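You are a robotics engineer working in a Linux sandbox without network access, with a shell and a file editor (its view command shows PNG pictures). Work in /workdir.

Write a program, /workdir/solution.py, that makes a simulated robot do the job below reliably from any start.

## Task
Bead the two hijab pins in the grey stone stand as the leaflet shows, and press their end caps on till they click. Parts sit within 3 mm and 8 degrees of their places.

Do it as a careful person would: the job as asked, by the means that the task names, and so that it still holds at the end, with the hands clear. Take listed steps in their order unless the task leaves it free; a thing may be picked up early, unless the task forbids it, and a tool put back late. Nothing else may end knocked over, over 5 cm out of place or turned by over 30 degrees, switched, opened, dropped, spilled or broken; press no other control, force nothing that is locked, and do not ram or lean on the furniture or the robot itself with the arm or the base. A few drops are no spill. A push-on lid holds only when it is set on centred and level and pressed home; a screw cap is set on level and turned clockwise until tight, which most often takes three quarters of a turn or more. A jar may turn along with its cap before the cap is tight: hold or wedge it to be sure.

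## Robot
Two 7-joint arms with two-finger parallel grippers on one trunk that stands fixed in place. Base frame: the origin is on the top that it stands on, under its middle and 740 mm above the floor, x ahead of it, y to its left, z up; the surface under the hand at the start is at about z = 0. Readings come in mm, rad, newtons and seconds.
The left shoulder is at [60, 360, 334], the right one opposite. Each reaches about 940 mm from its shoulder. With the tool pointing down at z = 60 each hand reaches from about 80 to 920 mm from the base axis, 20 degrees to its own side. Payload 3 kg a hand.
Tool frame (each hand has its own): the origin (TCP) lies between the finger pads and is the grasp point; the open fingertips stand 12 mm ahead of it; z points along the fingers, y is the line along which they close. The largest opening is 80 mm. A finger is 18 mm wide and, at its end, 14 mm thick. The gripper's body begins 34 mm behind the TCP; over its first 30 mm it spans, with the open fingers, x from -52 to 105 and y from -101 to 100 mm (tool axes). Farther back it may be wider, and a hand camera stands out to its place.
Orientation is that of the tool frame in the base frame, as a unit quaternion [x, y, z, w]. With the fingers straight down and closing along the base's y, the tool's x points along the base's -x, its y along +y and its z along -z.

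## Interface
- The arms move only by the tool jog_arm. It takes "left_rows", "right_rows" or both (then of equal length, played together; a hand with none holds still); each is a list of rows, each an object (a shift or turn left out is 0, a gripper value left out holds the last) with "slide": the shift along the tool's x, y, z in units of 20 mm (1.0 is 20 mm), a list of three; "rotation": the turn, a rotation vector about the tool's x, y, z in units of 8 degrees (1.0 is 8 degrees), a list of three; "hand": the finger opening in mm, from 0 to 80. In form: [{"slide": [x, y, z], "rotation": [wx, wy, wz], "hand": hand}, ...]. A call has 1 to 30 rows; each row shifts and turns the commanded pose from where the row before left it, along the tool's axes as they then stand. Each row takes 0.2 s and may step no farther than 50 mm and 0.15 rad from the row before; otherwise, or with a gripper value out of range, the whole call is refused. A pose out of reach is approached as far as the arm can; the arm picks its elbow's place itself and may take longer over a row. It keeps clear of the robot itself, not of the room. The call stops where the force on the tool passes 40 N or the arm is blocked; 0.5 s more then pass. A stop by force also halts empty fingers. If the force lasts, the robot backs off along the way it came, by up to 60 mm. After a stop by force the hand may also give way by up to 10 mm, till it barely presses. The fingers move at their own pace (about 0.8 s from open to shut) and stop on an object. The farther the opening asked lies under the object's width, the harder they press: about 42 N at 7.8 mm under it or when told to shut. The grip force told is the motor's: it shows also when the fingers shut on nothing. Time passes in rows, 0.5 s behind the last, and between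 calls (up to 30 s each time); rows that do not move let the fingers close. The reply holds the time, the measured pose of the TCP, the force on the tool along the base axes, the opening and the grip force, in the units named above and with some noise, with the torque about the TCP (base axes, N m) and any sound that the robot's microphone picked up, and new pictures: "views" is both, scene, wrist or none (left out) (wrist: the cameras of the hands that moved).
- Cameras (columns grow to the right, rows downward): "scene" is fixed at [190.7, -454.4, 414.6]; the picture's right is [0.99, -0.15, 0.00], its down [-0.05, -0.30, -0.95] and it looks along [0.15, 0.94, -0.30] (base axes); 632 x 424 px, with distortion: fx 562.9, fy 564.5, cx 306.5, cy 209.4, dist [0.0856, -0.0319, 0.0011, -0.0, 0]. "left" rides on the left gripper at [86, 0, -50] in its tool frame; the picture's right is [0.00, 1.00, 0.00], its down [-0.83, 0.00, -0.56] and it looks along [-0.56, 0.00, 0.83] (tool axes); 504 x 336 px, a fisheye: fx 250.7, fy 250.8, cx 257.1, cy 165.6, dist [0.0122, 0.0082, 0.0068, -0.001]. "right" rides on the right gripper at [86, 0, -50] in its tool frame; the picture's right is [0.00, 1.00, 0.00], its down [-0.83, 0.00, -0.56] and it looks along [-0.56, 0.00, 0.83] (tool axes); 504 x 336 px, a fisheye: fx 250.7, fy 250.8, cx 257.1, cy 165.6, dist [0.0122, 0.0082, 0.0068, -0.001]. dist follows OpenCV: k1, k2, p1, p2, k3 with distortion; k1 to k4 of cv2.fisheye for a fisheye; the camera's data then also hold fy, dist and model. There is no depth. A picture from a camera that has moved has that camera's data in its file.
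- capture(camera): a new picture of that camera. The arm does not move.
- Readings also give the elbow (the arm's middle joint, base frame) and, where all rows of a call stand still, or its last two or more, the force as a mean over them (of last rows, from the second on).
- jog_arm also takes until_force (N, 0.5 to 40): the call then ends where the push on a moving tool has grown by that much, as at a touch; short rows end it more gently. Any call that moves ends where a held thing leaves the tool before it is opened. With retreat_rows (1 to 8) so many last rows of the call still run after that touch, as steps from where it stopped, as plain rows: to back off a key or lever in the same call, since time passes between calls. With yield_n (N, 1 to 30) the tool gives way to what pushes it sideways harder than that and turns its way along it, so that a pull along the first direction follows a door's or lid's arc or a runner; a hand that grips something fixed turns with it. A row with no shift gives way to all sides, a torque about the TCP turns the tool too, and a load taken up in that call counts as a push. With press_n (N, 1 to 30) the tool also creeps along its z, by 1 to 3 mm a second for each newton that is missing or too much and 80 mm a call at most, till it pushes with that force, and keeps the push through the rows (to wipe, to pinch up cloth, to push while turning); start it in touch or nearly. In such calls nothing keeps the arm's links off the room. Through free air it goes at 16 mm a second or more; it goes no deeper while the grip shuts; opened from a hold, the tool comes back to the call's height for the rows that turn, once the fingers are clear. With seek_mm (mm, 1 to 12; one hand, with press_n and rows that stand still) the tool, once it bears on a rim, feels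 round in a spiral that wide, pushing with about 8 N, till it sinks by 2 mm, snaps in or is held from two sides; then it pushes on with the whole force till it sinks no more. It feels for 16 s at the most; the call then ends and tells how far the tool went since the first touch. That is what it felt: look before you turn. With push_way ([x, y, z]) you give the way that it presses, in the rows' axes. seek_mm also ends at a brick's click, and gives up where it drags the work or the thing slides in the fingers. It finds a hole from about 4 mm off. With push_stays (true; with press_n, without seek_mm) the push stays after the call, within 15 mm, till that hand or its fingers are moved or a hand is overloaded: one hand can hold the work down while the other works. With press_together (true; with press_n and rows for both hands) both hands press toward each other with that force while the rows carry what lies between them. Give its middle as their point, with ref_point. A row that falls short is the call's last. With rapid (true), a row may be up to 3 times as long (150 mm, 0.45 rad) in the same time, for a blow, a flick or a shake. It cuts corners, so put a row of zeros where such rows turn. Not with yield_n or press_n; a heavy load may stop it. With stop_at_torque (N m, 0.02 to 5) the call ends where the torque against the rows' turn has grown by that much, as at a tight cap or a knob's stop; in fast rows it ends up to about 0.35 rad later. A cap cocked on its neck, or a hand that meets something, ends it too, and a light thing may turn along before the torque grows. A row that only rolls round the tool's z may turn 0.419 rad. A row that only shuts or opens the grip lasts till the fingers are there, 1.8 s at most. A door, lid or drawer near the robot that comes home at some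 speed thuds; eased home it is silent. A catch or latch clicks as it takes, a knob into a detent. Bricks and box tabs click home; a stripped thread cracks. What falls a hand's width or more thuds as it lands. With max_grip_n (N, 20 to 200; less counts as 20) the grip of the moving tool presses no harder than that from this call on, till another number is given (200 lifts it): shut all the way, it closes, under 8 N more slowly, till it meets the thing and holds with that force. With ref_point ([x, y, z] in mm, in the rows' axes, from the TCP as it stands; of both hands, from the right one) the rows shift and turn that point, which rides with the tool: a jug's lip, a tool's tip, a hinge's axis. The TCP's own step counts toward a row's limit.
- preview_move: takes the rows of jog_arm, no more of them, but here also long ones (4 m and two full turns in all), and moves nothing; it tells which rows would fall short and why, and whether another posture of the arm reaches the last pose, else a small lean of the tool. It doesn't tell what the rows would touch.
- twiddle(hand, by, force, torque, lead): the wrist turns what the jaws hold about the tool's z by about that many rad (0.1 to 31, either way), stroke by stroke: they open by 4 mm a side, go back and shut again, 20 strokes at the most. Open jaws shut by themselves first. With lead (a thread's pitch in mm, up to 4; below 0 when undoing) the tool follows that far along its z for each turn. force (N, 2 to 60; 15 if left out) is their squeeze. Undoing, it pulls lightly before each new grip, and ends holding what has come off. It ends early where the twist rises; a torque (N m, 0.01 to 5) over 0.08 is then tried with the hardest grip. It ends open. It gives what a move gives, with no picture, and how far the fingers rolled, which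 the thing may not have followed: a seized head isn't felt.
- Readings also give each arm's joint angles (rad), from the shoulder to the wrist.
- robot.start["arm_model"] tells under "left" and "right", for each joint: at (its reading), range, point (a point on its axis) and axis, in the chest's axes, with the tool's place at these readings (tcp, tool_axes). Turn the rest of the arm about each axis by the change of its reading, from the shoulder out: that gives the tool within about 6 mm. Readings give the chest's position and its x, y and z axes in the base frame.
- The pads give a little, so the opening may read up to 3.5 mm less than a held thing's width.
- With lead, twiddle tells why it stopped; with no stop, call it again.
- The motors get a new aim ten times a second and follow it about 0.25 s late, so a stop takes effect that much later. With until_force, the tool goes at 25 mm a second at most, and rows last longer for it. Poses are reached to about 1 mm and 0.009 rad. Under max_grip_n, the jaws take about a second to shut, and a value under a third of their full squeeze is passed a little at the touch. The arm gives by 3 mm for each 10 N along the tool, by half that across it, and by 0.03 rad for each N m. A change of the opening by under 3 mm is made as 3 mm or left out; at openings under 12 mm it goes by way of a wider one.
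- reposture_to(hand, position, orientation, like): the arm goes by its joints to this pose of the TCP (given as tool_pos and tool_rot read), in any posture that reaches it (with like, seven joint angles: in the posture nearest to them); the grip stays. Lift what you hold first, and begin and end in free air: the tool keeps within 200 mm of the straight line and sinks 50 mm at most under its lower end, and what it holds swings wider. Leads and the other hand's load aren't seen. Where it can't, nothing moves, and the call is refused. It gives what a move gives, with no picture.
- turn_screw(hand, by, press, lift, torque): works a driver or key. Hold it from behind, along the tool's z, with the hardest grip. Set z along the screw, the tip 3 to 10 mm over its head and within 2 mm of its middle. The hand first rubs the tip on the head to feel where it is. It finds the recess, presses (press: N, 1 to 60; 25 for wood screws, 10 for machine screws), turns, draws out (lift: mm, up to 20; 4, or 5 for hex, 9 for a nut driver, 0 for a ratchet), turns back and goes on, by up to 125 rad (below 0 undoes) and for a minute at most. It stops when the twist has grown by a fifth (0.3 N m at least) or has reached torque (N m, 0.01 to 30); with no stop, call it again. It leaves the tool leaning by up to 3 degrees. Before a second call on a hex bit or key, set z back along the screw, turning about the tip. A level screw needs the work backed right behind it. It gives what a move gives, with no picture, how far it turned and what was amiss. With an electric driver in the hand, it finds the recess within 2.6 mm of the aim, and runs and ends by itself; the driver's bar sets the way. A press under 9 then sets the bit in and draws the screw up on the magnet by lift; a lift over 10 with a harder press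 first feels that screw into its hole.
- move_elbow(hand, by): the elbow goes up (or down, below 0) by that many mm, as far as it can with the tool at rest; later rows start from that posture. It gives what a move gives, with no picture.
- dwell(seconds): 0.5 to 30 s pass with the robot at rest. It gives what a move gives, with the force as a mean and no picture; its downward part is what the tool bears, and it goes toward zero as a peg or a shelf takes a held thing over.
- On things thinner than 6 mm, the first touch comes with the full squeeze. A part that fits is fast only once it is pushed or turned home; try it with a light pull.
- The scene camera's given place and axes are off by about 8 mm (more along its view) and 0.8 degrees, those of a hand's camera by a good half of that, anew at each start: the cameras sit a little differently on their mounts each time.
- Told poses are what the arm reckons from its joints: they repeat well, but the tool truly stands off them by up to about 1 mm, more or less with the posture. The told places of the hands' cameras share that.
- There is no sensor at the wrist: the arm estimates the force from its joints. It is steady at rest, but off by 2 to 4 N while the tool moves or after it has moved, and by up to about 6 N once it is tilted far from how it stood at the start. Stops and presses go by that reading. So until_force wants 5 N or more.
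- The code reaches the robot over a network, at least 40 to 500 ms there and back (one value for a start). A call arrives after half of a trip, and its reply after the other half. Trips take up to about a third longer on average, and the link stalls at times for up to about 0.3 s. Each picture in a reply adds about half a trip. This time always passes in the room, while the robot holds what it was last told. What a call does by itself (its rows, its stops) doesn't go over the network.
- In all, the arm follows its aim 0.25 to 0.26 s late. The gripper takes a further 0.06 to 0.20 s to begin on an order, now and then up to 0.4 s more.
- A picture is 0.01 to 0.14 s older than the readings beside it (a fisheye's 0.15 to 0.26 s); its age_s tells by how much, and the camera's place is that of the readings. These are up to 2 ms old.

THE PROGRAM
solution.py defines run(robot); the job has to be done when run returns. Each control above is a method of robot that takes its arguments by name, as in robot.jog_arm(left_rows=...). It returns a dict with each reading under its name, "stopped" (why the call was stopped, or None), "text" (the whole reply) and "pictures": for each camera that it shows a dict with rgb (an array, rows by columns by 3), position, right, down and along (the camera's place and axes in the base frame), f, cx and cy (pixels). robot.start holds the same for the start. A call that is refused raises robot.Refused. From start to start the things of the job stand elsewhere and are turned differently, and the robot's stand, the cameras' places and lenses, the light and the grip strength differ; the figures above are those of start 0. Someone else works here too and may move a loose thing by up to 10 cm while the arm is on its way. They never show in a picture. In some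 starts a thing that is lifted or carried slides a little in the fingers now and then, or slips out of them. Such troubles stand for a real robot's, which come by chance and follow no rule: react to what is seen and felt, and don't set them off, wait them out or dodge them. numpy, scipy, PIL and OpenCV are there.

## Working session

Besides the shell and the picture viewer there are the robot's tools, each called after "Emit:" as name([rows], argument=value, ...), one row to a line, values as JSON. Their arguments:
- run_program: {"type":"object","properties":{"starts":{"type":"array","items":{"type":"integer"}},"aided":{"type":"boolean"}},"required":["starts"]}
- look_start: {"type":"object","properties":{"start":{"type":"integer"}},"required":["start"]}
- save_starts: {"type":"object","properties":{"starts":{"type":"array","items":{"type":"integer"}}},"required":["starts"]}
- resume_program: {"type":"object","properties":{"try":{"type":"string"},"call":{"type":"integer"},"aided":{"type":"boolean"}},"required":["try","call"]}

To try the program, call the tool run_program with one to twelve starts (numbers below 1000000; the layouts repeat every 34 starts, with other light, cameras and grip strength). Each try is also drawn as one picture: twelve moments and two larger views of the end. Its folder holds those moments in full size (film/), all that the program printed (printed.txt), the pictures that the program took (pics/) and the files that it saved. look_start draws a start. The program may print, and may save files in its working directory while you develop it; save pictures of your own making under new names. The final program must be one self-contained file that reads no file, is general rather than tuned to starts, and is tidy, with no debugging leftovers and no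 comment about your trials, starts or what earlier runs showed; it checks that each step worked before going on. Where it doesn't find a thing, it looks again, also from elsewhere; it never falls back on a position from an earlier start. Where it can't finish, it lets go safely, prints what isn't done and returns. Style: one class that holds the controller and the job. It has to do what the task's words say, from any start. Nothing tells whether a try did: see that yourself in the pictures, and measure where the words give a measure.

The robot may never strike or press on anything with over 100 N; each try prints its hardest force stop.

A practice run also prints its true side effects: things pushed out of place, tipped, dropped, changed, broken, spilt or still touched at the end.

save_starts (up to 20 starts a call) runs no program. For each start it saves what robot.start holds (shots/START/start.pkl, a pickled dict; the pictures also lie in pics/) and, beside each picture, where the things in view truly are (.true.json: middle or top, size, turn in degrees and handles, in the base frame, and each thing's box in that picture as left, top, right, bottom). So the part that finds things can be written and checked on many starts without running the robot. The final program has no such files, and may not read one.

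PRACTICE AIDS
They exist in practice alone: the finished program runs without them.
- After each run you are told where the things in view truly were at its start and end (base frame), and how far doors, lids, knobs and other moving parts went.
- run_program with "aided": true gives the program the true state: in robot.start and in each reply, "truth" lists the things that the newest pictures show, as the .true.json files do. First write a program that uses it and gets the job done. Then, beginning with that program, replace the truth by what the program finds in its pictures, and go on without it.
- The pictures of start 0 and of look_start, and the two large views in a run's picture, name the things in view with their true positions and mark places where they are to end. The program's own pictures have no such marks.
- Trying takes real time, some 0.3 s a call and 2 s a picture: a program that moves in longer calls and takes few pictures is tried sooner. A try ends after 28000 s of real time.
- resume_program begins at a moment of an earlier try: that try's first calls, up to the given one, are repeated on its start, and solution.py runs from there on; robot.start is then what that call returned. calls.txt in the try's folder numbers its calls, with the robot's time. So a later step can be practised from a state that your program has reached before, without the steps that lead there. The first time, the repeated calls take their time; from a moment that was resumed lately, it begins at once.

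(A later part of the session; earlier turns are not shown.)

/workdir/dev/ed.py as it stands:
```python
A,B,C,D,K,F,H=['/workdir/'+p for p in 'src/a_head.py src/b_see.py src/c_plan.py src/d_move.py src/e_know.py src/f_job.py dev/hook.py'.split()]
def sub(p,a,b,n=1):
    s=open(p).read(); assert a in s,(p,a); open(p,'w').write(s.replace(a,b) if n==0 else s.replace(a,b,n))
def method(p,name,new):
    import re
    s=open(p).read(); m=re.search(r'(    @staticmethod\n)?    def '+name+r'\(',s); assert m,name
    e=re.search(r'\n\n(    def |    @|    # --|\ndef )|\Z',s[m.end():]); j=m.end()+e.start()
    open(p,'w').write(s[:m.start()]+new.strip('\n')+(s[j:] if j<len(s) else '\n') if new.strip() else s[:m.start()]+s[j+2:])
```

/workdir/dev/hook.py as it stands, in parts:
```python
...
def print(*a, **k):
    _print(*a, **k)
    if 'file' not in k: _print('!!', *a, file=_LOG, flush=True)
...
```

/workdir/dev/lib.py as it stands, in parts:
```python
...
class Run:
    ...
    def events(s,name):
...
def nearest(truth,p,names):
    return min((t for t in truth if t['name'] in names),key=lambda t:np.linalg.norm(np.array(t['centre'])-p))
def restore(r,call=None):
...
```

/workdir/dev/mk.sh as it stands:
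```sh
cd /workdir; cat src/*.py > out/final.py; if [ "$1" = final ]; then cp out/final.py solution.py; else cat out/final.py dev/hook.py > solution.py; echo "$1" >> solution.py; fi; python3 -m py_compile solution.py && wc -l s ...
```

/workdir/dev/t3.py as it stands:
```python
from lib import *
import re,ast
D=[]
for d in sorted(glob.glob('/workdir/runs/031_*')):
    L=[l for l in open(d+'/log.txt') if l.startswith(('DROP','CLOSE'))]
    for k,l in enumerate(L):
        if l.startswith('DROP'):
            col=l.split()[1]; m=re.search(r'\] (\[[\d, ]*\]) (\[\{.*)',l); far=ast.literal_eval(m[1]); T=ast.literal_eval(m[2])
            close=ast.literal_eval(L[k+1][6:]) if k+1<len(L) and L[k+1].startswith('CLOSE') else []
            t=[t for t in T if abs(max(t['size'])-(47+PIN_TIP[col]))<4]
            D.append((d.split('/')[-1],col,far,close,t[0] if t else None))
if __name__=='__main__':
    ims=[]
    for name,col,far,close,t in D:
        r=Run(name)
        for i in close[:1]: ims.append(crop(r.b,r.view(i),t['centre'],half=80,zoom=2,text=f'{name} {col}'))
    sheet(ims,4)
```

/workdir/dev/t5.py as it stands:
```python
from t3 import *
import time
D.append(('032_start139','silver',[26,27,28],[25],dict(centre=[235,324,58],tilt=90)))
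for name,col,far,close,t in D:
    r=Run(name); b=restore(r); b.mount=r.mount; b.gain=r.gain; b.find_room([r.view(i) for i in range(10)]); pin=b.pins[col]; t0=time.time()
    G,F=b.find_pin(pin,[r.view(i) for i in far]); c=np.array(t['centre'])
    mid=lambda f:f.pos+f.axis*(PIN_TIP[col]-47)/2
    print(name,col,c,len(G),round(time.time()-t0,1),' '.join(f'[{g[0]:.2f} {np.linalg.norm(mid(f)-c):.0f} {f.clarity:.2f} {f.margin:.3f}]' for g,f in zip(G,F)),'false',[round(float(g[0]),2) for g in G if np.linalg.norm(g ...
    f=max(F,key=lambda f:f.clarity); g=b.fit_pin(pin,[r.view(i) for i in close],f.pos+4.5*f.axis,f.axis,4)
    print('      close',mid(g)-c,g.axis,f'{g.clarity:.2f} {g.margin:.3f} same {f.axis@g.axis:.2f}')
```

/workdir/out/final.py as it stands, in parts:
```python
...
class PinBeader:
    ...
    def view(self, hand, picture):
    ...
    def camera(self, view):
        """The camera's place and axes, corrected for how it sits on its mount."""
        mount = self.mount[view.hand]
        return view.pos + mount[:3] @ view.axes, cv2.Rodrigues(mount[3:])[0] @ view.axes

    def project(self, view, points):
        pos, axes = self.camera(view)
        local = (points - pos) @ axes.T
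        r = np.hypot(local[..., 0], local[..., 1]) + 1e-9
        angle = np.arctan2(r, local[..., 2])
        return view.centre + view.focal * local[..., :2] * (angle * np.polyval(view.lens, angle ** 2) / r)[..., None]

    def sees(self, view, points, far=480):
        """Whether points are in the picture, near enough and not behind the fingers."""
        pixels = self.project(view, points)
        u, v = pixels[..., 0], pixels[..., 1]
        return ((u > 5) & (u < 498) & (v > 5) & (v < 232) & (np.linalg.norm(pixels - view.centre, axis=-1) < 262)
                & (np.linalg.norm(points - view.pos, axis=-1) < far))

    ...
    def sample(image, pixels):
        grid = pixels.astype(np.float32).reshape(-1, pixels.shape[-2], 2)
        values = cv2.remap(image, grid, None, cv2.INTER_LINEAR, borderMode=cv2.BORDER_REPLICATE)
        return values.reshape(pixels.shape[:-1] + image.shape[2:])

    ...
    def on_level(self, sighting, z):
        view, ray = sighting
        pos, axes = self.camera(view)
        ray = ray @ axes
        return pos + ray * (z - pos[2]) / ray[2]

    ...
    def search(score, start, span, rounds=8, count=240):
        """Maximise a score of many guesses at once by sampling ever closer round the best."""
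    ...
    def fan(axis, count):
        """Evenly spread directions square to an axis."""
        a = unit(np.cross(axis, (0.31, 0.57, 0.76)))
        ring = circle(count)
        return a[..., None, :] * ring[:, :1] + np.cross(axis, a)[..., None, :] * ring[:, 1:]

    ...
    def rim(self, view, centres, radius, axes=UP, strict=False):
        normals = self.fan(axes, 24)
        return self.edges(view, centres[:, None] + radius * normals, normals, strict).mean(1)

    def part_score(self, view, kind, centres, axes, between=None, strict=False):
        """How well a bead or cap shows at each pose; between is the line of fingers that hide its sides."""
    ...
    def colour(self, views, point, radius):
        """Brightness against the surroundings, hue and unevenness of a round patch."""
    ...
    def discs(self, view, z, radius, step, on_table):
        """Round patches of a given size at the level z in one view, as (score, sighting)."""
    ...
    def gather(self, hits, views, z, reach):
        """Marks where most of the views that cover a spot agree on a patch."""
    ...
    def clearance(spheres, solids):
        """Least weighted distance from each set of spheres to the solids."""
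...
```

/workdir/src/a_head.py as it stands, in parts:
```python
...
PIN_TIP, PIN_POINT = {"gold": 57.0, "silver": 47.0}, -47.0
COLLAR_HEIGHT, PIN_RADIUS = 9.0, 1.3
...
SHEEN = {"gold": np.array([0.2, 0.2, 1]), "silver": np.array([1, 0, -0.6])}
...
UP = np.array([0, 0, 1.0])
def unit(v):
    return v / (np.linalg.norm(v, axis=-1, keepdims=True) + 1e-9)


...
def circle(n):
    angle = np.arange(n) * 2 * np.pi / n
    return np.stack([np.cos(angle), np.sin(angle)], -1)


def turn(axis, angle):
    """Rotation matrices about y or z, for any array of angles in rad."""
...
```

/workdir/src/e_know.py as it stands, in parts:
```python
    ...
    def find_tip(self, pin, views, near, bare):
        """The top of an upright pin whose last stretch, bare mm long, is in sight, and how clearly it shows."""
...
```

View /workdir/out/v.png

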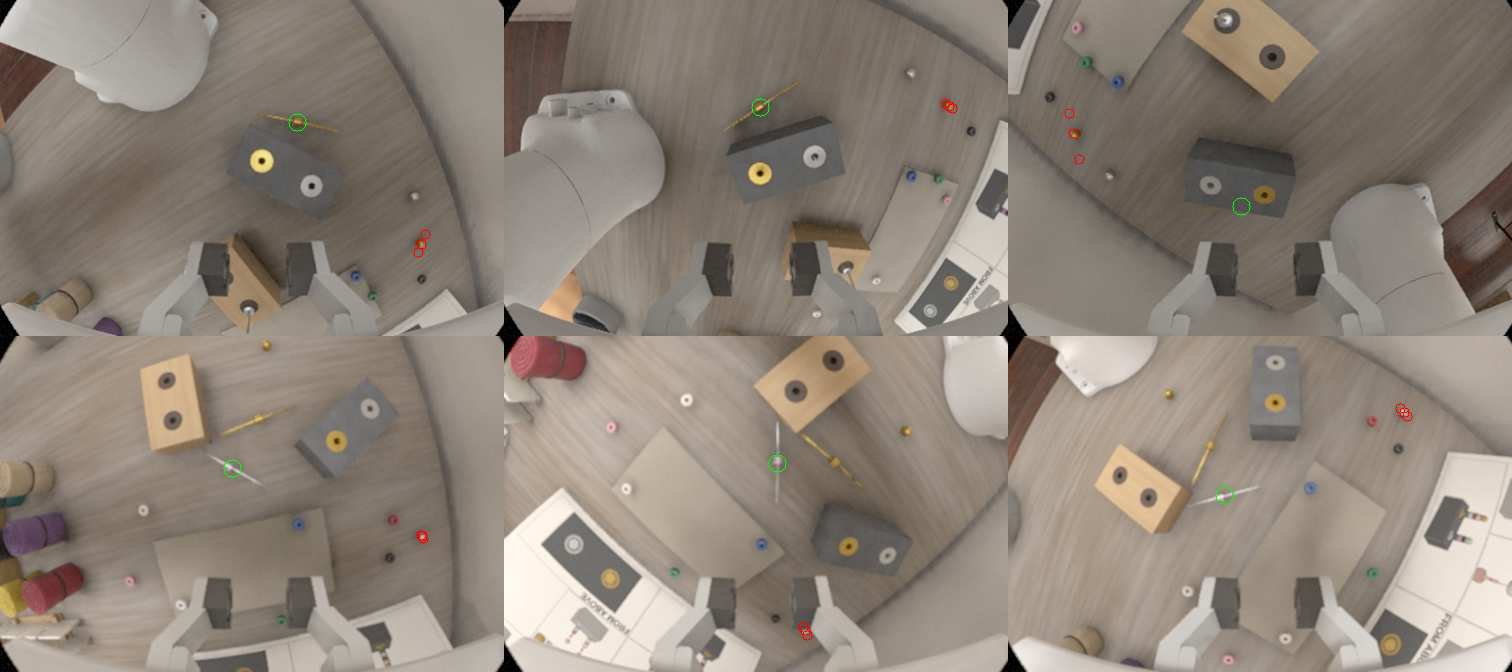

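```bash
cd /workdir/dev; cat > e3.py <<'E'
from ed import *
method(B,'shaft_score','''
    def ridges(self, view, pin, feet, axes, heights):
        """How far a thin rod of a pin's metal stands out at given heights along each of its poses."""
        side = unit(np.cross(feet - self.camera(view)[0], axes))[:, None]
        points = feet[:, None] + heights[:, None] * axes[:, None]
        pixels = self.project(view, points)
        step = self.project(view, points + PIN_RADIUS * side) - pixels
        flanks = [self.sample(view.img, pixels + k * (step + 1.3 * unit(step))) for k in (-1, 1)]
        core = np.mean([self.sample(view.img, pixels + k * step) for k in (-0.6, 0, 0.6)], 0)
        rise = np.min([(core - flank) @ SHEEN[pin.colour] for flank in flanks], 0) / (core[..., 0] + 0.3)
        return np.where(self.sees(view, points), rise, 0.02)
''')
method(B,'pin_score','''
    def pin_score(self, view, pin, feet, axes):
        """How well a free pin shows at each pose; the taper of its point tells which way round it is."""
        tip = PIN_TIP[pin.colour]
        heights = np.r_[np.linspace(PIN_POINT + 8, -3, 10), np.linspace(12, tip - 3, 10)]
        shaft = self.ridges(view, pin, feet, axes, heights)
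        heights = np.r_[PIN_POINT + np.arange(-3, 8, 1.5), tip + np.array([-7, -5, -3.5, -2.5, -1.5, 1, 2.5, 4])]
        width = np.clip((heights - PIN_POINT) / 7, 0, 1) * (heights < tip)
        ends = self.ridges(view, pin, feet, axes, heights) / np.maximum(0.8 * shaft.mean(1, keepdims=True), 0.04)
        collar = self.part_score(view, "collar", feet + COLLAR_HEIGHT / 2 * axes, axes, strict=True)
        return collar + 0.5 * (np.tanh(shaft / 0.1).mean(1) - abs(np.clip(ends, 0, 1) - width).mean(1))
''')
method(K,'fit_pin','''
    def fit_pin(self, pin, views, collar, axis, reach):
        """The best fit of a free pin, either way round, near a place for its collar and a direction."""
        def pose(p):
            axes = turn("z", p[..., 3]) @ turn("y", p[..., 4]) @ UP
            return p[..., :3] - COLLAR_HEIGHT / 2 * axes, axes

        def score(p):
            sunk = np.maximum(45 * abs(np.cos(p[:, 4])) - p[:, 2], 0)
            return sum(self.pin_score(view, pin, *pose(p)) for view in views) / len(views) - 0.05 * sunk

        starts = [np.r_[collar, np.arctan2(a[1], a[0]), np.arccos(a[2])] for a in (axis, -axis)]
        fits = [self.search(score, start, (reach, reach, reach, reach / 40, reach / 30), 10) for start in starts]
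        (other, doubt), (best, clarity) = sorted(fits, key=lambda fit: fit[1])
        return SimpleNamespace(pos=pose(best)[0], axis=pose(best)[1], clarity=clarity, margin=clarity - doubt)
''')
method(K,'find_pin','''
    def find_pin(self, pin, views):
        """Look for a pin that lies level somewhere, or leans with one end on the table."""
        hits = [hit for view in views for hit in self.discs(view, 20, 6, 1.4, False)]
        guesses = []
        for mark in (mark for z in range(6, 62, 5) for mark in self.gather(hits, views, z, 5)):
            near = sorted((v for v in views if self.sees(v, mark.pos)), key=lambda v: np.linalg.norm(v.pos - mark.pos))[:3]
            if near and self.clearance(np.r_[mark.pos, 0][None], np.array(self.room)) > 0:
                ways = np.concatenate([unit(np.c_[40 * circle(120), np.full(120, z)]) for z in (0, mark.height - 3)])
                ridges = [self.ridges(view, pin, mark.pos + 0 * ways, ways, np.r_[-40:-7:4, 8:41:4]) for view in near]
                score = np.tanh(np.array(ridges) / 0.1).mean(0).reshape(len(ways), 2, -1).mean(2).min(1)
                guesses.append((score.max(), near, mark.pos, ways[score.argmax()]))
        guesses.sort(key=lambda guess: -guess[0])
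        return guesses, [self.fit_pin(pin, *guess[1:], 4) for guess in guesses[:4]]
''')
E
python3 e3.py; sh mk.sh; OMP_NUM_THREADS=1 python3 t5.py
```

```text
1698 solution.py
031_start1 gold [253. 164.   6.] 268 4.9 [0.99 3 0.92 0.078] [0.99 3 0.92 0.076] [0.93 3 0.92 0.078] [0.59 4 0.91 0.196] false [0.5, 0.47]
      close [ 0.65 -0.63  1.62] [ 1.    0.06 -0.07] 0.89 0.038 same -0.99
031_start1 silver [286.   6.   6.] 250 4.6 [0.71 2 0.33 0.034] [0.53 2 0.55 0.019] [0.52 4 0.32 0.029] [0.19 35 0.17 0.037] false [0.19, 0.13]
      close [ 0.4  -0.3   0.91] [-0.52 -0.86 -0.03] 0.67 0.020 same 1.00
031_start12 gold [228. 469.   6.] 133 3.6 [0.44 3 0.56 0.081] [0.42 3 0.56 0.081] [0.08 245 0.30 0.002] [0.04 46 0.08 0.074] false [0.08, 0.04]
      close [-0.56  0.52  2.99] [ 0.66  0.75 -0.02] 0.96 0.061 same 1.00
031_start12 silver [331. 381.   6.] 309 4.7 [0.77 2 0.73 0.111] [0.67 0 0.45 0.070] [0.48 2 0.72 0.113] [0.27 293 0.19 0.030] false [0.27, 0.26]
      close [-0.73  0.45  0.83] [ 0.82 -0.57 -0.04] 0.86 0.174 same 1.00
031_start2 gold [356.  31.   6.] 228 3.7 [0.90 9 0.70 0.073] [0.89 8 0.71 0.063] [0.85 2 0.70 0.068] [0.81 2 0.71 0.069] false [0.67, 0.55]
      close [ 0.   -0.97  1.93] [0.9  0.44 0.04] 0.34 0.061 same -0.99
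031_start2 silver [390. 412.   6.] 167 3.7 [0.93 4 0.73 0.128] [0.89 5 0.73 0.127] [0.67 184 0.28 0.001] [0.64 179 0.29 0.002] false [0.67, 0.64]
      close [ 0.64 -1.34  2.56] [ 0.41  0.91 -0.02] 0.85 0.076 same 1.00
031_start20 gold [354.  82.   6.] 220 4.7 [0.82 2 0.83 0.036] [0.62 2 0.83 0.035] [0.47 20 0.25 0.050] [0.29 20 0.25 0.049] false [0.19, 0.18]
      close [-0.34  0.79  0.01] [ 0.96 -0.28 -0.  ] 0.94 0.028 same -1.00
031_start20 silver [270. 274.   6.] 243 4.6 [0.70 2 0.65 0.266] [0.65 4 0.38 0.052] [0.53 3 0.65 0.028] [0.46 3 0.65 0.030] false [0.09, 0.08]
      close [ 0.04  0.84 -0.27] [ 0.   -1.    0.07] 0.92 0.089 same 0.99
031_start29 gold [307. 269.  27.] 270 4.7 [0.79 22 0.35 0.034] [0.76 24 0.36 0.065] [0.76 19 0.36 0.046] [0.74 1 0.80 0.116] false [0.76, 0.76]
      close [-0.47  0.05  0.52] [-0.01 -0.84  0.54] 0.89 0.104 same 1.00
031_start29 silver [354. 241.   6.] 240 4.2 [0.81 6 0.59 0.059] [0.79 6 0.59 0.061] [0.70 7 0.59 0.061] [0.49 9 0.56 0.062] false [0.18, 0.16]
      close [-0.33 -0.92  2.65] [-0.69 -0.71 -0.12] 0.84 0.095 same 1.00
031_start5 gold [323. 248.   6.] 385 5.0 [0.98 1 0.92 0.057] [0.98 1 0.91 0.047] [0.82 8 0.90 0.088] [0.62 8 0.34 0.125] false [0.57, 0.4]
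      close [ 0.05  0.97 -0.21] [-0.04 -1.    0.  ] 0.95 0.052 same 1.00
031_start5 silver [445. 343.  11.] 270 4.6 [0.56 2 0.47 0.147] [0.52 6 0.47 0.081] [0.46 3 0.46 0.169] [0.40 2 0.67 0.299] false [0.25, 0.2]
      close [0.48 1.22 2.9 ] [ 0.94 -0.33 -0.06] 0.91 0.150 same 1.00
032_start139 silver [235 324  58] 220 3.8 [0.61 23 0.32 0.019] [0.42 149 0.37 0.001] [0.40 55 0.14 0.009] [0.39 23 0.31 0.015] false [0.42, 0.4]
      close [ 94.19 109.77 -16.41] [-0.22 -0.24  0.94] 0.06 0.003 same 0.95
```

```bash
cd /workdir/dev; cat > e4.py <<'E'
from ed import *
sub(B,"return np.where(self.sees(view, points), rise, 0.02)","return np.where(self.sees(view, points), rise, np.nan)")
sub(B,"at given heights along each of its poses.","at heights along each pose; NaN if out of sight.")
method(B,'pin_score','''
    def pin_score(self, view, pin, feet, axes):
        """How well a free pin shows at each pose; the taper of its point tells which way round it is."""
        tip = PIN_TIP[pin.colour]
        heights = np.r_[np.linspace(PIN_POINT + 8, -3, 10), np.linspace(12, tip - 3, 10)]
        shaft = np.nan_to_num(self.ridges(view, pin, feet, axes, heights), nan=0.04)
        heights = np.r_[PIN_POINT + np.arange(-3, 8, 1.5), tip + np.array([-7, -5, -3.5, -2.5, -1.5, 1, 2.5, 4])]
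        width = np.clip((heights - PIN_POINT) / 7, 0, 1) * (heights < tip)
        ends = self.ridges(view, pin, feet, axes, heights) / np.maximum(0.8 * shaft.mean(1, keepdims=True), 0.04)
        misfit = np.nan_to_num(abs(np.clip(ends, 0, 1) - width), nan=0.2).mean(1)
        collar = self.part_score(view, "collar", feet + COLLAR_HEIGHT / 2 * axes, axes, strict=True)
        return collar + 0.5 * (np.tanh(shaft / 0.1).mean(1) - misfit)
''')
method(K,'fit_pin','''
    def fit_pin(self, pin, views, collar, axis, spans=((5, 5, 7, 0.1, 0.15), (1.5, 1.5, 3, 0.03, 0.06))):
        """The best fit of a free pin, either way round, near a place for its collar and a direction."""
        def pose(p):
            axes = turn("z", p[..., 3]) @ turn("y", p[..., 4]) @ UP
            return p[..., :3] - COLLAR_HEIGHT / 2 * axes, axes

        def score(p):
            sunk = np.maximum(45 * abs(np.cos(p[:, 4])) - p[:, 2], 0)
            return sum(self.pin_score(view, pin, *pose(p)) for view in views) / len(views) - 0.05 * sunk

        best = np.r_[collar, np.arctan2(axis[1], axis[0]), np.arccos(axis[2])]
        for span in spans:
            fits = [self.search(score, best + (0, 0, 0, 0, flip), span) for flip in (0, np.pi)]
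            best, clarity = max(fits, key=lambda fit: fit[1])
        return SimpleNamespace(pos=pose(best)[0], axis=pose(best)[1], clarity=clarity, margin=abs(fits[0][1] - fits[1][1]))
''')
sub(K,"score = np.tanh(np.array(ridges) / 0.1).mean(0)","score = np.tanh(np.nan_to_num(ridges) / 0.1).mean(0)")
sub(K,"[self.fit_pin(pin, *guess[1:], 4) for guess in guesses[:4]]","[self.fit_pin(pin, *guess[1:]) for guess in guesses[:7]]")
E
python3 e4.py; sh mk.sh; sed -i 's/f.axis,4)/f.axis)/; s/\[{g\[0\]:.2f} {np.linalg.norm(mid(f)-c):.0f} {f.clarity:.2f} {f.margin:.3f}\]/[{np.linalg.norm(mid(f)-c):.0f} {f.clarity:.2f}]/' t5.py; sed -i "s/{f.axis@g.axis:.2f}')/{f.axis@g.axis:.2f} far margin {f.margin:.3f}',[round(b.fit_pin(pin,[r.view(i)],g.pos+4.5*g.axis,g.axis,[(1,1,1,.02,.02)]).axis@g.axis) for i in close+far])/" t5.py; OMP_NUM_THREADS=1 python3 t5.py
```

```text
1700 solution.py
031_start1 gold [253. 164.   6.] 268 8.7 [3 0.92] [3 0.92] [3 0.92] [3 0.92] [21 0.30] [4 0.76] [21 0.29] false [0.5, 0.47]
      close [-0.25 -0.89  1.16] [-1.   -0.05  0.03] 0.93 0.009 same 1.00 far margin 0.109 [1, 1, 1, 1, 1]
031_start1 silver [286.   6.   6.] 250 9.4 [4 0.37] [2 0.55] [4 0.37] [27 0.16] [13 0.30] [27 0.19] [2 0.55] false [0.19, 0.13]
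      close [ 0.41 -0.3   0.99] [-0.52 -0.86 -0.03] 0.67 0.029 same 1.00 far margin 0.029 [1, -1, 1, 1, 1]
031_start12 gold [228. 469.   6.] 133 7.7 [3 0.56] [3 0.56] [245 0.30] [46 0.08] [74 0.19] [74 0.17] [245 0.27] false [0.08, 0.04]
      close [-0.46  0.46  1.28] [ 0.66  0.75 -0.02] 0.98 0.076 same 1.00 far margin 0.082 [1, 1, 1, 1]
031_start12 silver [331. 381.   6.] 309 8.5 [2 0.73] [1 0.46] [3 0.73] [292 0.19] [303 0.17] [301 0.15] [1 0.46] false [0.27, 0.26]
      close [-0.73  0.52  1.04] [ 0.82 -0.57 -0.04] 0.86 0.172 same 1.00 far margin 0.109 [1, 1, 1, 1, 1]
031_start2 gold [356.  31.   6.] 228 6.9 [9 0.71] [9 0.71] [2 0.71] [3 0.70] [31 0.50] [34 0.49] [39 0.48] false [0.67, 0.55]
      close [ 0.09 -1.23  4.72] [ 0.89  0.45 -0.03] 0.33 0.059 same -0.99 far margin 0.077 [1, 1, -1, 1, 1]
031_start2 silver [390. 412.   6.] 167 8.2 [4 0.73] [4 0.73] [184 0.32] [180 0.33] [4 0.73] [4 0.73] [27 0.20] false [0.67, 0.64]
      close [ 0.64 -1.37  2.45] [ 0.41  0.91 -0.02] 0.85 0.108 same 1.00 far margin 0.128 [1, 1, 1, 1, 1]
031_start20 gold [354.  82.   6.] 220 9.4 [2 0.83] [2 0.83] [20 0.26] [20 0.25] [33 0.19] [33 0.19] [20 0.25] false [0.19, 0.18]
      close [-0.33  0.78  0.05] [ 0.96 -0.28 -0.  ] 0.94 0.029 same -1.00 far margin 0.037 [1, 1, -1, 1, -1]
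031_start20 silver [270. 274.   6.] 243 9.0 [3 0.69] [3 0.69] [3 0.69] [3 0.69] [4 0.40] [3 0.69] [166 0.08] false [0.09, 0.06]
      close [ 0.02  0.87 -0.06] [ 0.   -1.    0.07] 0.92 0.094 same 0.99 far margin 0.050 [1, 1, -1, 1, 1]
031_start29 gold [307. 269.  27.] 270 9.4 [20 0.36] [1 0.80] [1 0.80] [17 0.38] [17 0.38] [1 0.80] [2 0.70] false [0.73, 0.73]
      close [-0.47  0.08  0.73] [-0.01 -0.84  0.54] 0.89 0.103 same 1.00 far margin 0.124 [1, 1, 1, 1, 1]
031_start29 silver [354. 241.   6.] 240 9.5 [7 0.59] [7 0.59] [6 0.59] [7 0.59] [12 0.28] [21 0.23] [21 0.23] false [0.18, 0.16]
      close [-0.26 -0.98  2.87] [-0.69 -0.71 -0.13] 0.84 0.099 same 1.00 far margin 0.062 [1, 1, -1, 1, 1]
031_start5 gold [323. 248.   6.] 385 10.4 [1 0.92] [1 0.92] [5 0.91] [2 0.74] [4 0.82] [6 0.31] [14 0.30] false [0.57, 0.4]
      close [0.17 0.92 0.22] [-0.04 -1.   -0.01] 0.96 0.067 same 1.00 far margin 0.053 [1, 1, 1, 1, 1]
031_start5 silver [445. 343.  11.] 270 8.1 [3 0.50] [9 0.54] [2 0.50] [2 0.69] [2 0.69] [216 0.41] [203 0.23] false [0.25, 0.2]
      close [0.61 1.33 3.39] [ 0.94 -0.33 -0.04] 0.91 0.165 same 1.00 far margin 0.108 [1, 1, 1, 1, 1]
032_start139 silver [235 324  58] 220 8.5 [23 0.32] [151 0.48] [58 0.15] [23 0.32] [62 0.17] [44 0.12] [16 0.37] false [0.42, 0.4]
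      close [ 87.93 122.4  -25.35] [ 0.32  0.7  -0.64] 0.56 0.000 same 0.95 far margin 0.059 [1, -1, 1, -1]
```

```bash
cd /workdir/dev; cat > t6.py <<'E'
from t3 import *
r=Run('032_start139'); b=restore(r); pin=b.pins['silver']; V=[r.view(i) for i in (26,27,28)]
c=np.array([235,324,57.5])+4.5*np.array([.99,.12,0])
f=b.fit_pin(pin,V,c,np.array([.99,.12,0])); print(f)
for z,rad in ((20,6),(20,7),(30,6.5),(50,6)):
  for v in V:
    H=b.discs(v,z,rad,1.4,False); print(z,rad,len(H),[(round(float(s),2),(b.on_level(h,57.5)-c).round(1)) for s,h in H if np.linalg.norm(b.on_level(h,57.5)-c)<12])
G,F=b.find_pin(pin,V)
print([(round(float(g[0]),2),g[2].round(),g[3]) for g in G if np.linalg.norm(g[2]-c)<20])
E
OMP_NUM_THREADS=1 python3 t6.py
```

```text
namespace(pos=array([233.68, 323.99,  64.1 ]), axis=array([0.99, 0.12, 0.02]), clarity=0.4557935320387238, margin=0.03474795905395228)
20 6 46 [(0.49, array([0.2, 0.2, 0. ]))]
20 6 68 [(0.54, array([0.1, 0.3, 0. ]))]
20 6 53 [(0.49, array([-2.1,  0. ,  0. ]))]
20 7 36 [(0.44, array([0.2, 0.2, 0. ]))]
20 7 48 [(0.5, array([0.1, 0.3, 0. ]))]
20 7 43 [(0.44, array([-1. ,  1.2,  0. ]))]
30 6.5 41 [(0.46, array([-0.6, -0.4,  0. ]))]
30 6.5 64 [(0.32, array([-10.9,  -2.3,   0. ])), (0.51, array([0. , 0.1, 0. ]))]
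30 6.5 46 [(0.46, array([-1.6,  0.5,  0. ]))]
50 6 45 [(0.47, array([-1.1, -0.4,  0. ]))]
50 6 57 [(0.51, array([-0.1,  1. ,  0. ]))]
50 6 50 [(0.47, array([-1.7,  0.1,  0. ]))]
[(0.61, array([225., 323.,  61.]), array([-0.99, -0.1 ,  0.  ])), (0.39, array([226., 323.,  56.]), array([0.99, 0.1 , 0.  ])), (0.29, array([239., 325.,  61.]), array([-0.55, -0.15,  0.82])), (0.22, array([239., 325.,  56.]), array([-0.58, -0.16,  0.8 ])), (0.17, array([225., 323.,  51.]), array([-0.99, -0.1 ,  0.  ])), (-0.0, array([238., 325.,  51.]), array([-0.62, -0.17,  0.77])), (-0.11, array([250., 310.,  56.]), array([0.97, 0.26, 0.  ])), (-0.11, array([240., 325.,  46.]), array([ 0.89, -0.45,  0.  ])), (-0.11, array([250., 309.,  51.]), array([-0.98, -0.21,  0.  ])), (-0.11, array([249., 310.,  61.]), array([-0.95, -0.31,  0.  ])), (-0.12, array([240., 325.,  41.]), array([0.41, 0.91, 0.  ])), (-0.14, array([225., 323.,  46.]), array([ 0.18, -0.66,  0.73]))]
```

```bash
cd /workdir/dev; cat > e5.py <<'E'
from ed import *
sub(B,'''        rise = np.min([(core - flank) @ SHEEN[pin.colour] for flank in flanks], 0) / (core[..., 0] + 0.3)
        return np.where(self.sees(view, points), rise, np.nan)''','''        rises = np.array([(core - flank) @ SHEEN[pin.colour] for flank in flanks]) / (core[..., 0] + 0.3)
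        return np.where(self.sees(view, points), np.max([rises.min(0), -0.5 * rises.max(0), 0 * rises[0]], 0), np.nan)''')
E
python3 e5.py; sh mk.sh; OMP_NUM_THREADS=1 python3 t5.py
```

```text
1700 solution.py
031_start1 gold [253. 164.   6.] 268 10.2 [3 0.92] [3 0.92] [3 0.92] [3 0.92] [8 0.81] [4 0.89] [7 0.75] false [0.66, 0.65]
      close [-0.28 -0.88  1.16] [-1.   -0.05  0.03] 0.93 0.011 same 1.00 far margin 0.109 [1, 1, 1, 1, 1]
031_start1 silver [286.   6.   6.] 250 8.6 [4 0.39] [2 0.60] [4 0.39] [223 0.40] [222 0.40] [2 0.60] [230 0.41] false [0.52, 0.52]
      close [ 0.41 -0.33  1.05] [-0.52 -0.85 -0.04] 0.69 0.025 same 1.00 far margin 0.012 [1, -1, 1, 1, 1]
031_start12 gold [228. 469.   6.] 133 8.3 [2 0.61] [2 0.61] [2 0.61] [73 0.44] [5 0.56] [12 0.41] [76 0.47] false [0.31, 0.23]
      close [-0.46  0.45  1.49] [ 0.66  0.75 -0.03] 0.97 0.066 same 1.00 far margin 0.067 [1, 1, 1, 1]
031_start12 silver [331. 381.   6.] 309 8.4 [3 0.73] [1 0.47] [2 0.73] [94 0.59] [1 0.46] [95 0.58] [10 0.55] false [0.49, 0.4]
      close [-0.73  0.42  0.86] [ 0.82 -0.57 -0.03] 0.86 0.144 same 1.00 far margin 0.100 [1, 1, 1, 1, 1]
031_start2 gold [356.  31.   6.] 228 6.9 [8 0.70] [8 0.70] [3 0.71] [2 0.71] [31 0.50] [29 0.51] [291 0.66] false [0.68, 0.57]
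      close [ 0.03 -0.85  2.59] [0.89 0.45 0.02] 0.42 0.073 same -0.98 far margin 0.071 [1, 1, -1, 1, 1]
031_start2 silver [390. 412.   6.] 167 7.3 [4 0.73] [4 0.73] [4 0.73] [184 0.32] [176 0.32] [8 0.65] [10 0.63] false [0.67, 0.64]
      close [ 0.66 -1.33  2.49] [ 0.41  0.91 -0.02] 0.85 0.108 same 1.00 far margin 0.124 [1, 1, 1, 1, 1]
031_start20 gold [354.  82.   6.] 220 9.2 [2 0.83] [2 0.83] [20 0.26] [19 0.26] [20 0.26] [19 0.17] [106 0.17] false [0.33, 0.28]
      close [-0.32  0.8   0.05] [ 0.96 -0.28 -0.01] 0.94 0.028 same -1.00 far margin 0.036 [1, 1, -1, 1, -1]
031_start20 silver [270. 274.   6.] 243 7.8 [3 0.70] [0 0.40] [132 0.67] [3 0.70] [131 0.57] [3 0.70] [133 0.61] false [0.59, 0.49]
      close [ 0.03  0.85 -0.09] [ 0.   -1.    0.07] 0.92 0.094 same 0.99 far margin 0.049 [1, 1, 1, 1, 1]
031_start29 gold [307. 269.  27.] 270 9.0 [19 0.36] [19 0.36] [1 0.80] [1 0.80] [18 0.38] [1 0.80] [2 0.70] false [0.75, 0.74]
      close [-0.47  0.05  0.51] [-0.01 -0.84  0.54] 0.90 0.106 same 1.00 far margin 0.124 [1, 1, 1, 1, 1]
031_start29 silver [354. 241.   6.] 240 9.4 [7 0.59] [7 0.59] [7 0.59] [7 0.59] [174 0.49] [174 0.49] [6 0.59] false [0.48, 0.48]
      close [-0.3  -0.97  3.04] [-0.69 -0.71 -0.13] 0.84 0.103 same 1.00 far margin 0.056 [1, 1, -1, 1, 1]
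031_start5 gold [323. 248.   6.] 385 10.4 [1 0.92] [1 0.92] [6 0.91] [6 0.91] [6 0.43] [2 0.89] [3 0.59] false [0.6, 0.6]
      close [0.16 0.9  0.24] [-0.04 -1.   -0.01] 0.96 0.073 same 1.00 far margin 0.054 [1, 1, 1, 1, 1]
031_start5 silver [445. 343.  11.] 270 9.4 [3 0.66] [2 0.50] [2 0.68] [2 0.69] [253 0.43] [2 0.69] [214 0.54] false [0.55, 0.49]
      close [0.61 1.33 3.35] [ 0.94 -0.33 -0.05] 0.91 0.160 same 1.00 far margin 0.108 [1, 1, 1, 1, 1]
032_start139 silver [235 324  58] 220 9.1 [18 0.30] [7 0.36] [15 0.44] [12 0.52] [34 0.35] [8 0.57] [55 0.24] false [0.54, 0.53]
      close [-0.88  0.45  3.68] [0.99 0.12 0.02] 0.86 0.036 same -0.98 far margin 0.030 [1, 1, 1, 1]
```

```bash
cd /workdir/dev; cat > e5.py <<'E'
from ed import *
sub(B,'''        rises = np.array([(core - flank) @ SHEEN[pin.colour] for flank in flanks]) / (core[..., 0] + 0.3)
        return np.where(self.sees(view, points), np.max([rises.min(0), -0.5 * rises.max(0), 0 * rises[0]], 0), np.nan)''','''        rise = np.minimum(*((core - flank) @ SHEEN[pin.colour] for flank in flanks)) / (core[..., 0] + 0.3)
        return np.where(self.sees(view, points), np.maximum(rise, 0), np.nan)''')
E
python3 e5.py; sh mk.sh; OMP_NUM_THREADS=1 python3 t5.py | grep -v "^      close"; cat drop.py
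```

```text
1700 solution.py
031_start1 gold [253. 164.   6.] 268 8.9 [3 0.92] [3 0.92] [3 0.92] [3 0.92] [3 0.92] [8 0.81] [9 0.78] false [0.66, 0.65]
031_start1 silver [286.   6.   6.] 250 8.6 [2 0.43] [4 0.39] [2 0.58] [2 0.58] [13 0.31] [35 0.28] [21 0.32] false [0.37, 0.36]
031_start12 gold [228. 469.   6.] 133 7.7 [2 0.61] [2 0.61] [1 0.61] [4 0.57] [12 0.41] [73 0.31] [74 0.30] false [0.13, 0.13]
031_start12 silver [331. 381.   6.] 309 8.4 [2 0.73] [1 0.47] [2 0.73] [1 0.47] [2 0.73] [17 0.39] [14 0.33] false [0.33, 0.3]
031_start2 gold [356.  31.   6.] 228 6.2 [9 0.71] [8 0.70] [2 0.71] [2 0.71] [30 0.50] [28 0.51] [42 0.48] false [0.68, 0.57]
031_start2 silver [390. 412.   6.] 167 7.4 [4 0.73] [4 0.73] [4 0.73] [184 0.30] [180 0.28] [4 0.73] [8 0.66] false [0.67, 0.64]
031_start20 gold [354.  82.   6.] 220 8.4 [2 0.83] [2 0.83] [20 0.26] [20 0.26] [20 0.26] [20 0.26] [5 0.77] false [0.28, 0.28]
031_start20 silver [270. 274.   6.] 243 8.4 [3 0.69] [1 0.40] [3 0.70] [3 0.70] [1 0.40] [3 0.70] [6 0.52] false [0.33, 0.32]
031_start29 gold [307. 269.  27.] 270 8.6 [19 0.36] [19 0.36] [1 0.80] [1 0.80] [17 0.38] [1 0.80] [4 0.70] false [0.75, 0.74]
031_start29 silver [354. 241.   6.] 240 7.8 [6 0.59] [7 0.59] [7 0.59] [6 0.59] [7 0.59] [3 0.31] [22 0.24] false [0.33, 0.33]
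031_start5 gold [323. 248.   6.] 385 8.8 [1 0.92] [1 0.92] [6 0.91] [6 0.91] [6 0.43] [1 0.88] [1 0.74] false [0.6, 0.6]
031_start5 silver [445. 343.  11.] 270 7.5 [2 0.50] [3 0.59] [2 0.68] [2 0.69] [2 0.69] [265 0.54] [215 0.46] false [0.46, 0.45]
032_start139 silver [235 324  58] 220 7.7 [18 0.28] [7 0.35] [15 0.44] [10 0.37] [48 0.29] [149 0.53] [44 0.20] false [0.53, 0.49]
_rng=np.random.default_rng(int(abs(np.random.default_rng().integers(1e6))))
def _work(s):
    s.attempt(s.survey)
    for part in s.parts[:1:-1]+s.parts[-2:]:
      try:
        if part.pos is None or part.axis[2]<.9: 
            if part.kind=='bead' or part.pos is None: continue
            continue
        s.fetch(part); h=s.held.hand
        spots=s.free_spots(part)[:25]; spot=spots[_rng.integers(len(spots))]; z=_rng.choice([25,55,55,90,130]) 
        plan=s.approach(h,spot+z*UP,_rng.choice([-15,0,s.held.tilt,45]),s.held.pos,1,without=[part])
        if not plan: s.put_aside(); continue
        s.hover(plan); s.held=None; s.fingers(h,OPEN); part.pos=None; part.last_seen=spot; s.rise(h)
        try: s.hunt(part,h)
        except Setback: pass
        known=[p.pos for p in s.parts if p.pos is not None and p is not part]
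        T=[t for t in s.robot.truth if t['name'].endswith(part.kind) and min(np.linalg.norm(t['centre']-k) for k in known)>7]
        print('DROP',part.name,z,spot[:2],'found',part.pos,'true',[(t['centre'],t['tilt']) for t in T],file=_LOG)
        if part.pos is None and len(T)==1: part.pos=np.array(T[0]['centre']); part.views=[]
        if part.pos is None: continue
        H=np.arange(0,360,10)
        for tilt in (35,_rng.choice([-20,0,15,45])):
            plan=s.pick_plan(part,h,tilt,headings=H)
            if plan: s.hover(plan); s.inspect(part,s.two_looks(plan)); H=H[abs((H-plan.heading+180)%360-180)>50]
      except Setback as e: print('skip',e,file=_LOG)
PinBeader.work=_work
```

```bash
cd /workdir/dev; cat > t7.py <<'E'
from lib import *
def pin_in_hand(self, views, w=0.004):
    held=self.held; pin=SimpleNamespace(**vars(held.part)) if not isinstance(held.part,dict) else held.part
    pos, rot = self.pose(held.hand)
    def pose(p):
        swing=turn("y",p[...,1])
        return np.einsum('...ij,...j->...i',swing,held.pos-p[...,:1]*held.axis)+p[...,2:]*np.cross(held.axis,(0,1,0)), swing@held.axis
    def score(p):
        feet,axes=pose(p)
        return sum(self.pin_score(v,pin,pos+feet@rot.T+v.pos-views[-1].pos,axes@rot.T) for v in views)/len(views)-w*np.linalg.norm(p*(.5,57,3),axis=1)
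    best,s=self.search(score,np.array([10,0,0]),(16,.45,2),10)
    return best,s,score(np.zeros((1,3)))[0]
if __name__=='__main__':
  for d in sorted(glob.glob('/workdir/runs/03[02]_*')+glob.glob('/workdir/runs/028_*')):
    r=Run(d.split('/')[-1])
    for call,a,res,truth in r.events('measure_seat'):
        h=r.b.held
        if h and h.part.kind=='pin':
            p,s,s0=pin_in_hand(r.b,a[3]); t=nearest(truth,r.b.pose(h.hand)[0],('hijab pin',))
            print(r.name,h.part.colour,h.tilt,'fit',(p*(1,57.3,1)).round(1),f'{s:.2f} {s0:.2f} gain {s-s0:.2f}','true tilt',t['tilt'],'slide %.1f'%(r.b.pose(h.hand)[0][2]-t['centre'][2]-(33 if h.part.colour=='gold' else 28)))
E
OMP_NUM_THREADS=1 python3 t7.py
```

```text
028_start14 gold 25 fit [-4.1 -2.4  4.9] 0.39 0.25 gain 0.14 true tilt 0 slide 0.2
028_start14 silver 25 fit [-6.5  3.7 -0.4] 0.28 0.15 gain 0.13 true tilt 0 slide 0.5
028_start19 gold 25 fit [3.2 0.2 0. ] 0.40 0.27 gain 0.12 true tilt 0 slide -0.1
028_start19 silver 0 fit [-2.6  3.5  1.3] 0.27 0.17 gain 0.10 true tilt 0 slide 0.2
028_start22 gold 15 fit [-5.3  6.7  0.6] 0.44 0.38 gain 0.05 true tilt 0 slide 0.4
028_start22 silver 35 fit [14.4 -5.7  2.6] 0.15 0.08 gain 0.07 true tilt 0 slide 0.3
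028_start26 gold 25 fit [3.2 0.  0.1] 0.32 0.23 gain 0.09 true tilt 0 slide 0.3
028_start26 silver -15 fit [ 0.6 -1.2 -0. ] 0.10 0.09 gain 0.01 true tilt 0 slide 0.5
028_start27 gold 25 fit [ 8.7 -0.8 -0.5] 0.40 0.29 gain 0.11 true tilt 1 slide 0.5
028_start27 silver 0 fit [-2.7 10.6 -0.8] 0.25 0.20 gain 0.05 true tilt 0 slide 0.5
028_start28 gold 25 fit [3.5 0.6 0.3] 0.44 0.21 gain 0.24 true tilt 0 slide -0.3
028_start28 silver 25 fit [  9.9 -14.7   3.3] 0.17 0.05 gain 0.12 true tilt 0 slide -0.2
028_start29 gold 25 fit [ 2.5  0.2 -0.1] 0.41 0.28 gain 0.13 true tilt 0 slide 0.0
028_start29 silver 35 fit [-8.   1.6 -1.1] 0.20 0.08 gain 0.11 true tilt 0 slide 0.2
028_start30 gold 25 fit [1.2 0.6 0.1] 0.29 0.23 gain 0.06 true tilt 0 slide -0.1
028_start30 silver 25 fit [-1.8 -3.5 -0.4] 0.13 0.06 gain 0.06 true tilt 0 slide -0.1
028_start32 gold 25 fit [ 3.2 -1.1 -0.1] 0.44 0.39 gain 0.04 true tilt 0 slide 0.6
028_start32 silver 25 fit [ 1.6 -0.9  0.1] 0.17 0.15 gain 0.01 true tilt 0 slide -0.5
028_start6 gold 25 fit [ 11.5 -16.2  -0.2] 0.11 0.05 gain 0.06 true tilt 0 slide 0.1
028_start6 silver 45 fit [ 6.5 -0.1  0.1] 0.17 0.14 gain 0.03 true tilt 0 slide -0.3
030_start16 gold 25 fit [2.5 0.6 0.1] 0.46 0.25 gain 0.20 true tilt 0 slide 0.4
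030_start16 silver 15 fit [  3.6 -23.7   5.5] 0.23 0.01 gain 0.22 true tilt 0 slide 0.7
030_start22 gold 15 fit [-4.9  7.5  0.1] 0.39 0.31 gain 0.09 true tilt 0 slide 0.6
030_start22 silver 35 fit [18.3 -5.   0.8] 0.15 0.05 gain 0.10 true tilt 0 slide -0.1
030_start23 gold 35 fit [2.5 0.4 0.3] 0.32 0.15 gain 0.17 true tilt 0 slide 0.8
030_start23 gold -15 fit [-0.4  1.1  0.1] 0.73 0.70 gain 0.02 true tilt 0 slide -0.3
030_start23 silver 25 fit [-3.1 -7.  -0.1] 0.19 0.13 gain 0.06 true tilt 0 slide -0.3
030_start32 gold 25 fit [-4.   1.1 -0.4] 0.36 0.32 gain 0.05 true tilt 0 slide 0.0
030_start32 silver 25 fit [ 14.8 -13.3  -1.8] 0.18 0.04 gain 0.14 true tilt 0 slide 0.9
032_start136 gold 45 fit [0.2 0.2 0. ] 0.13 0.13 gain 0.00 true tilt 1 slide 0.1
032_start136 silver 35 fit [-4.  -6.8 -1.1] 0.15 0.06 gain 0.09 true tilt 0 slide 0.2
032_start139 gold 35 fit [ 8.8 -5.   1.9] 0.21 0.05 gain 0.16 true tilt 0 slide 0.0
032_start139 silver 25 fit [12.  10.5  0.6] 0.25 0.02 gain 0.23 true tilt 10 slide 21.2
032_start139 silver 25 fit [11.6 27.5  2.3] 0.44 0.12 gain 0.33 true tilt 23 slide 17.7
032_start143 gold 35 fit [-7.4  0.5 -0.4] 0.19 0.09 gain 0.10 true tilt 0 slide 0.7
032_start143 silver 25 fit [ 5.  -9.9 -0.7] 0.23 0.08 gain 0.15 true tilt 1 slide -0.5
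032_start146 gold 25 fit [ 3.6  1.7 -1.6] 0.46 0.32 gain 0.14 true tilt 0 slide -0.8
032_start146 silver 15 fit [-2.  -6.7 -2.1] 0.26 0.05 gain 0.20 true tilt 0 slide 0.3
032_start150 gold 25 fit [5.2 0.1 0.5] 0.41 0.29 gain 0.12 true tilt 0 slide -0.1
032_start150 silver 25 fit [ 34.1 -16.2  -2.2] 0.16 -0.02 gain 0.18 true tilt 0 slide 0.5
032_start158 gold 15 fit [ 1.9 -1.6  0.3] 0.32 0.29 gain 0.04 true tilt 0 slide 0.1
032_start158 silver 35 fit [10.2 -3.4  2.3] 0.18 0.12 gain 0.06 true tilt 0 slide 0.7
```

```bash
cd /workdir/dev; cat > t8.py <<'E'
from lib import *
out={}
for d in sorted(glob.glob('/workdir/runs/03[02]_*')+glob.glob('/workdir/runs/028_*')):
    r=Run(d.split('/')[-1]); b=restore(r)
    for i,(h,p,T,n) in enumerate(r.pics[:24]):
        if i<10: continue
        v=r.view(i); b.mount=r.mount
        for nm in ('block','stand'):
            if np.linalg.norm(getattr(b,nm).aside)>1: continue
            for col,pin in b.pins.items():
                s=b.seat(getattr(b,nm),col); P=[t for t in T if t['name']=='hijab pin' and abs(t['size'][2]-47-PIN_TIP[col])<3]
                if not P or not b.sees(v,s+12*b.fan(UP,4),230).all(): continue
                there=np.linalg.norm(P[0]['centre']-s)<9
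                if not there and P[0]['centre'][2]>70: continue
                seat,_=b.search(lambda p:b.rim(v,p,getattr(b,nm).ring),s,(3,3,0),5,96)
                fill=b.colour([v],seat,2)[0]-b.colour([v],seat,8.5)[0]
                pin.pos=s
                col_s=b.search(lambda p:b.part_score(v,'collar',p,UP+0*p,strict=True),seat+4.5*UP,(1,1,0),3,48)[1]
                out.setdefault((nm,col,bool(there)),[]).append((fill,b.find_tip(pin,[v],seat,30)[1],col_s,b.rim(v,seat[None],2.6)[0]))
for k in sorted(out):
    a=np.array(out[k]); print(k,len(a),*[np.percentile(a[:,j],(0,5,50,95,100)) for j in range(4)])
E
OMP_NUM_THREADS=1 python3 t8.py
```

```text
('block', 'gold', False) 55 [-2.01 -1.9  -1.33 -1.09 -1.01] [0.09 0.1  0.15 0.41 0.46] [0.18 0.2  0.3  0.37 0.38] [0.37 0.39 0.47 0.53 0.59]
('block', 'gold', True) 89 [-0.19  0.09  1.2   1.37  1.6 ] [0.35 0.37 0.44 0.51 0.55] [0.26 0.4  0.6  0.66 0.68] [0.29 0.32 0.41 0.55 0.6 ]
('block', 'silver', False) 2 [-1.44 -1.42 -1.26 -1.1  -1.08] [0.13 0.13 0.18 0.24 0.24] [0.29 0.29 0.31 0.34 0.34] [0.47 0.47 0.48 0.48 0.48]
('block', 'silver', True) 127 [0.39 0.95 1.42 1.63 1.76] [0.23 0.29 0.36 0.49 0.53] [0.18 0.26 0.5  0.58 0.63] [0.2  0.25 0.37 0.51 0.55]
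('stand', 'gold', False) 52 [-2.66 -2.53 -1.83 -1.1  -1.02] [0.08 0.11 0.15 0.4  0.57] [0.22 0.27 0.38 0.44 0.45] [0.55 0.58 0.71 0.83 0.85]
('stand', 'gold', True) 72 [-0.56 -0.44  0.01  0.71  0.78] [0.32 0.44 0.51 0.6  0.62] [0.18 0.21 0.38 0.63 0.72] [0.23 0.29 0.43 0.55 0.58]
('stand', 'silver', False) 88 [-3.08 -2.7  -1.83 -0.99 -0.59] [0.1  0.12 0.23 0.57 0.66] [0.14 0.21 0.27 0.39 0.52] [0.31 0.42 0.61 0.76 0.8 ]
('stand', 'silver', True) 9 [-0.05  0.02  0.29  0.54  0.66] [0.27 0.28 0.3  0.36 0.36] [0.23 0.23 0.32 0.42 0.43] [0.21 0.23 0.39 0.44 0.44]
```

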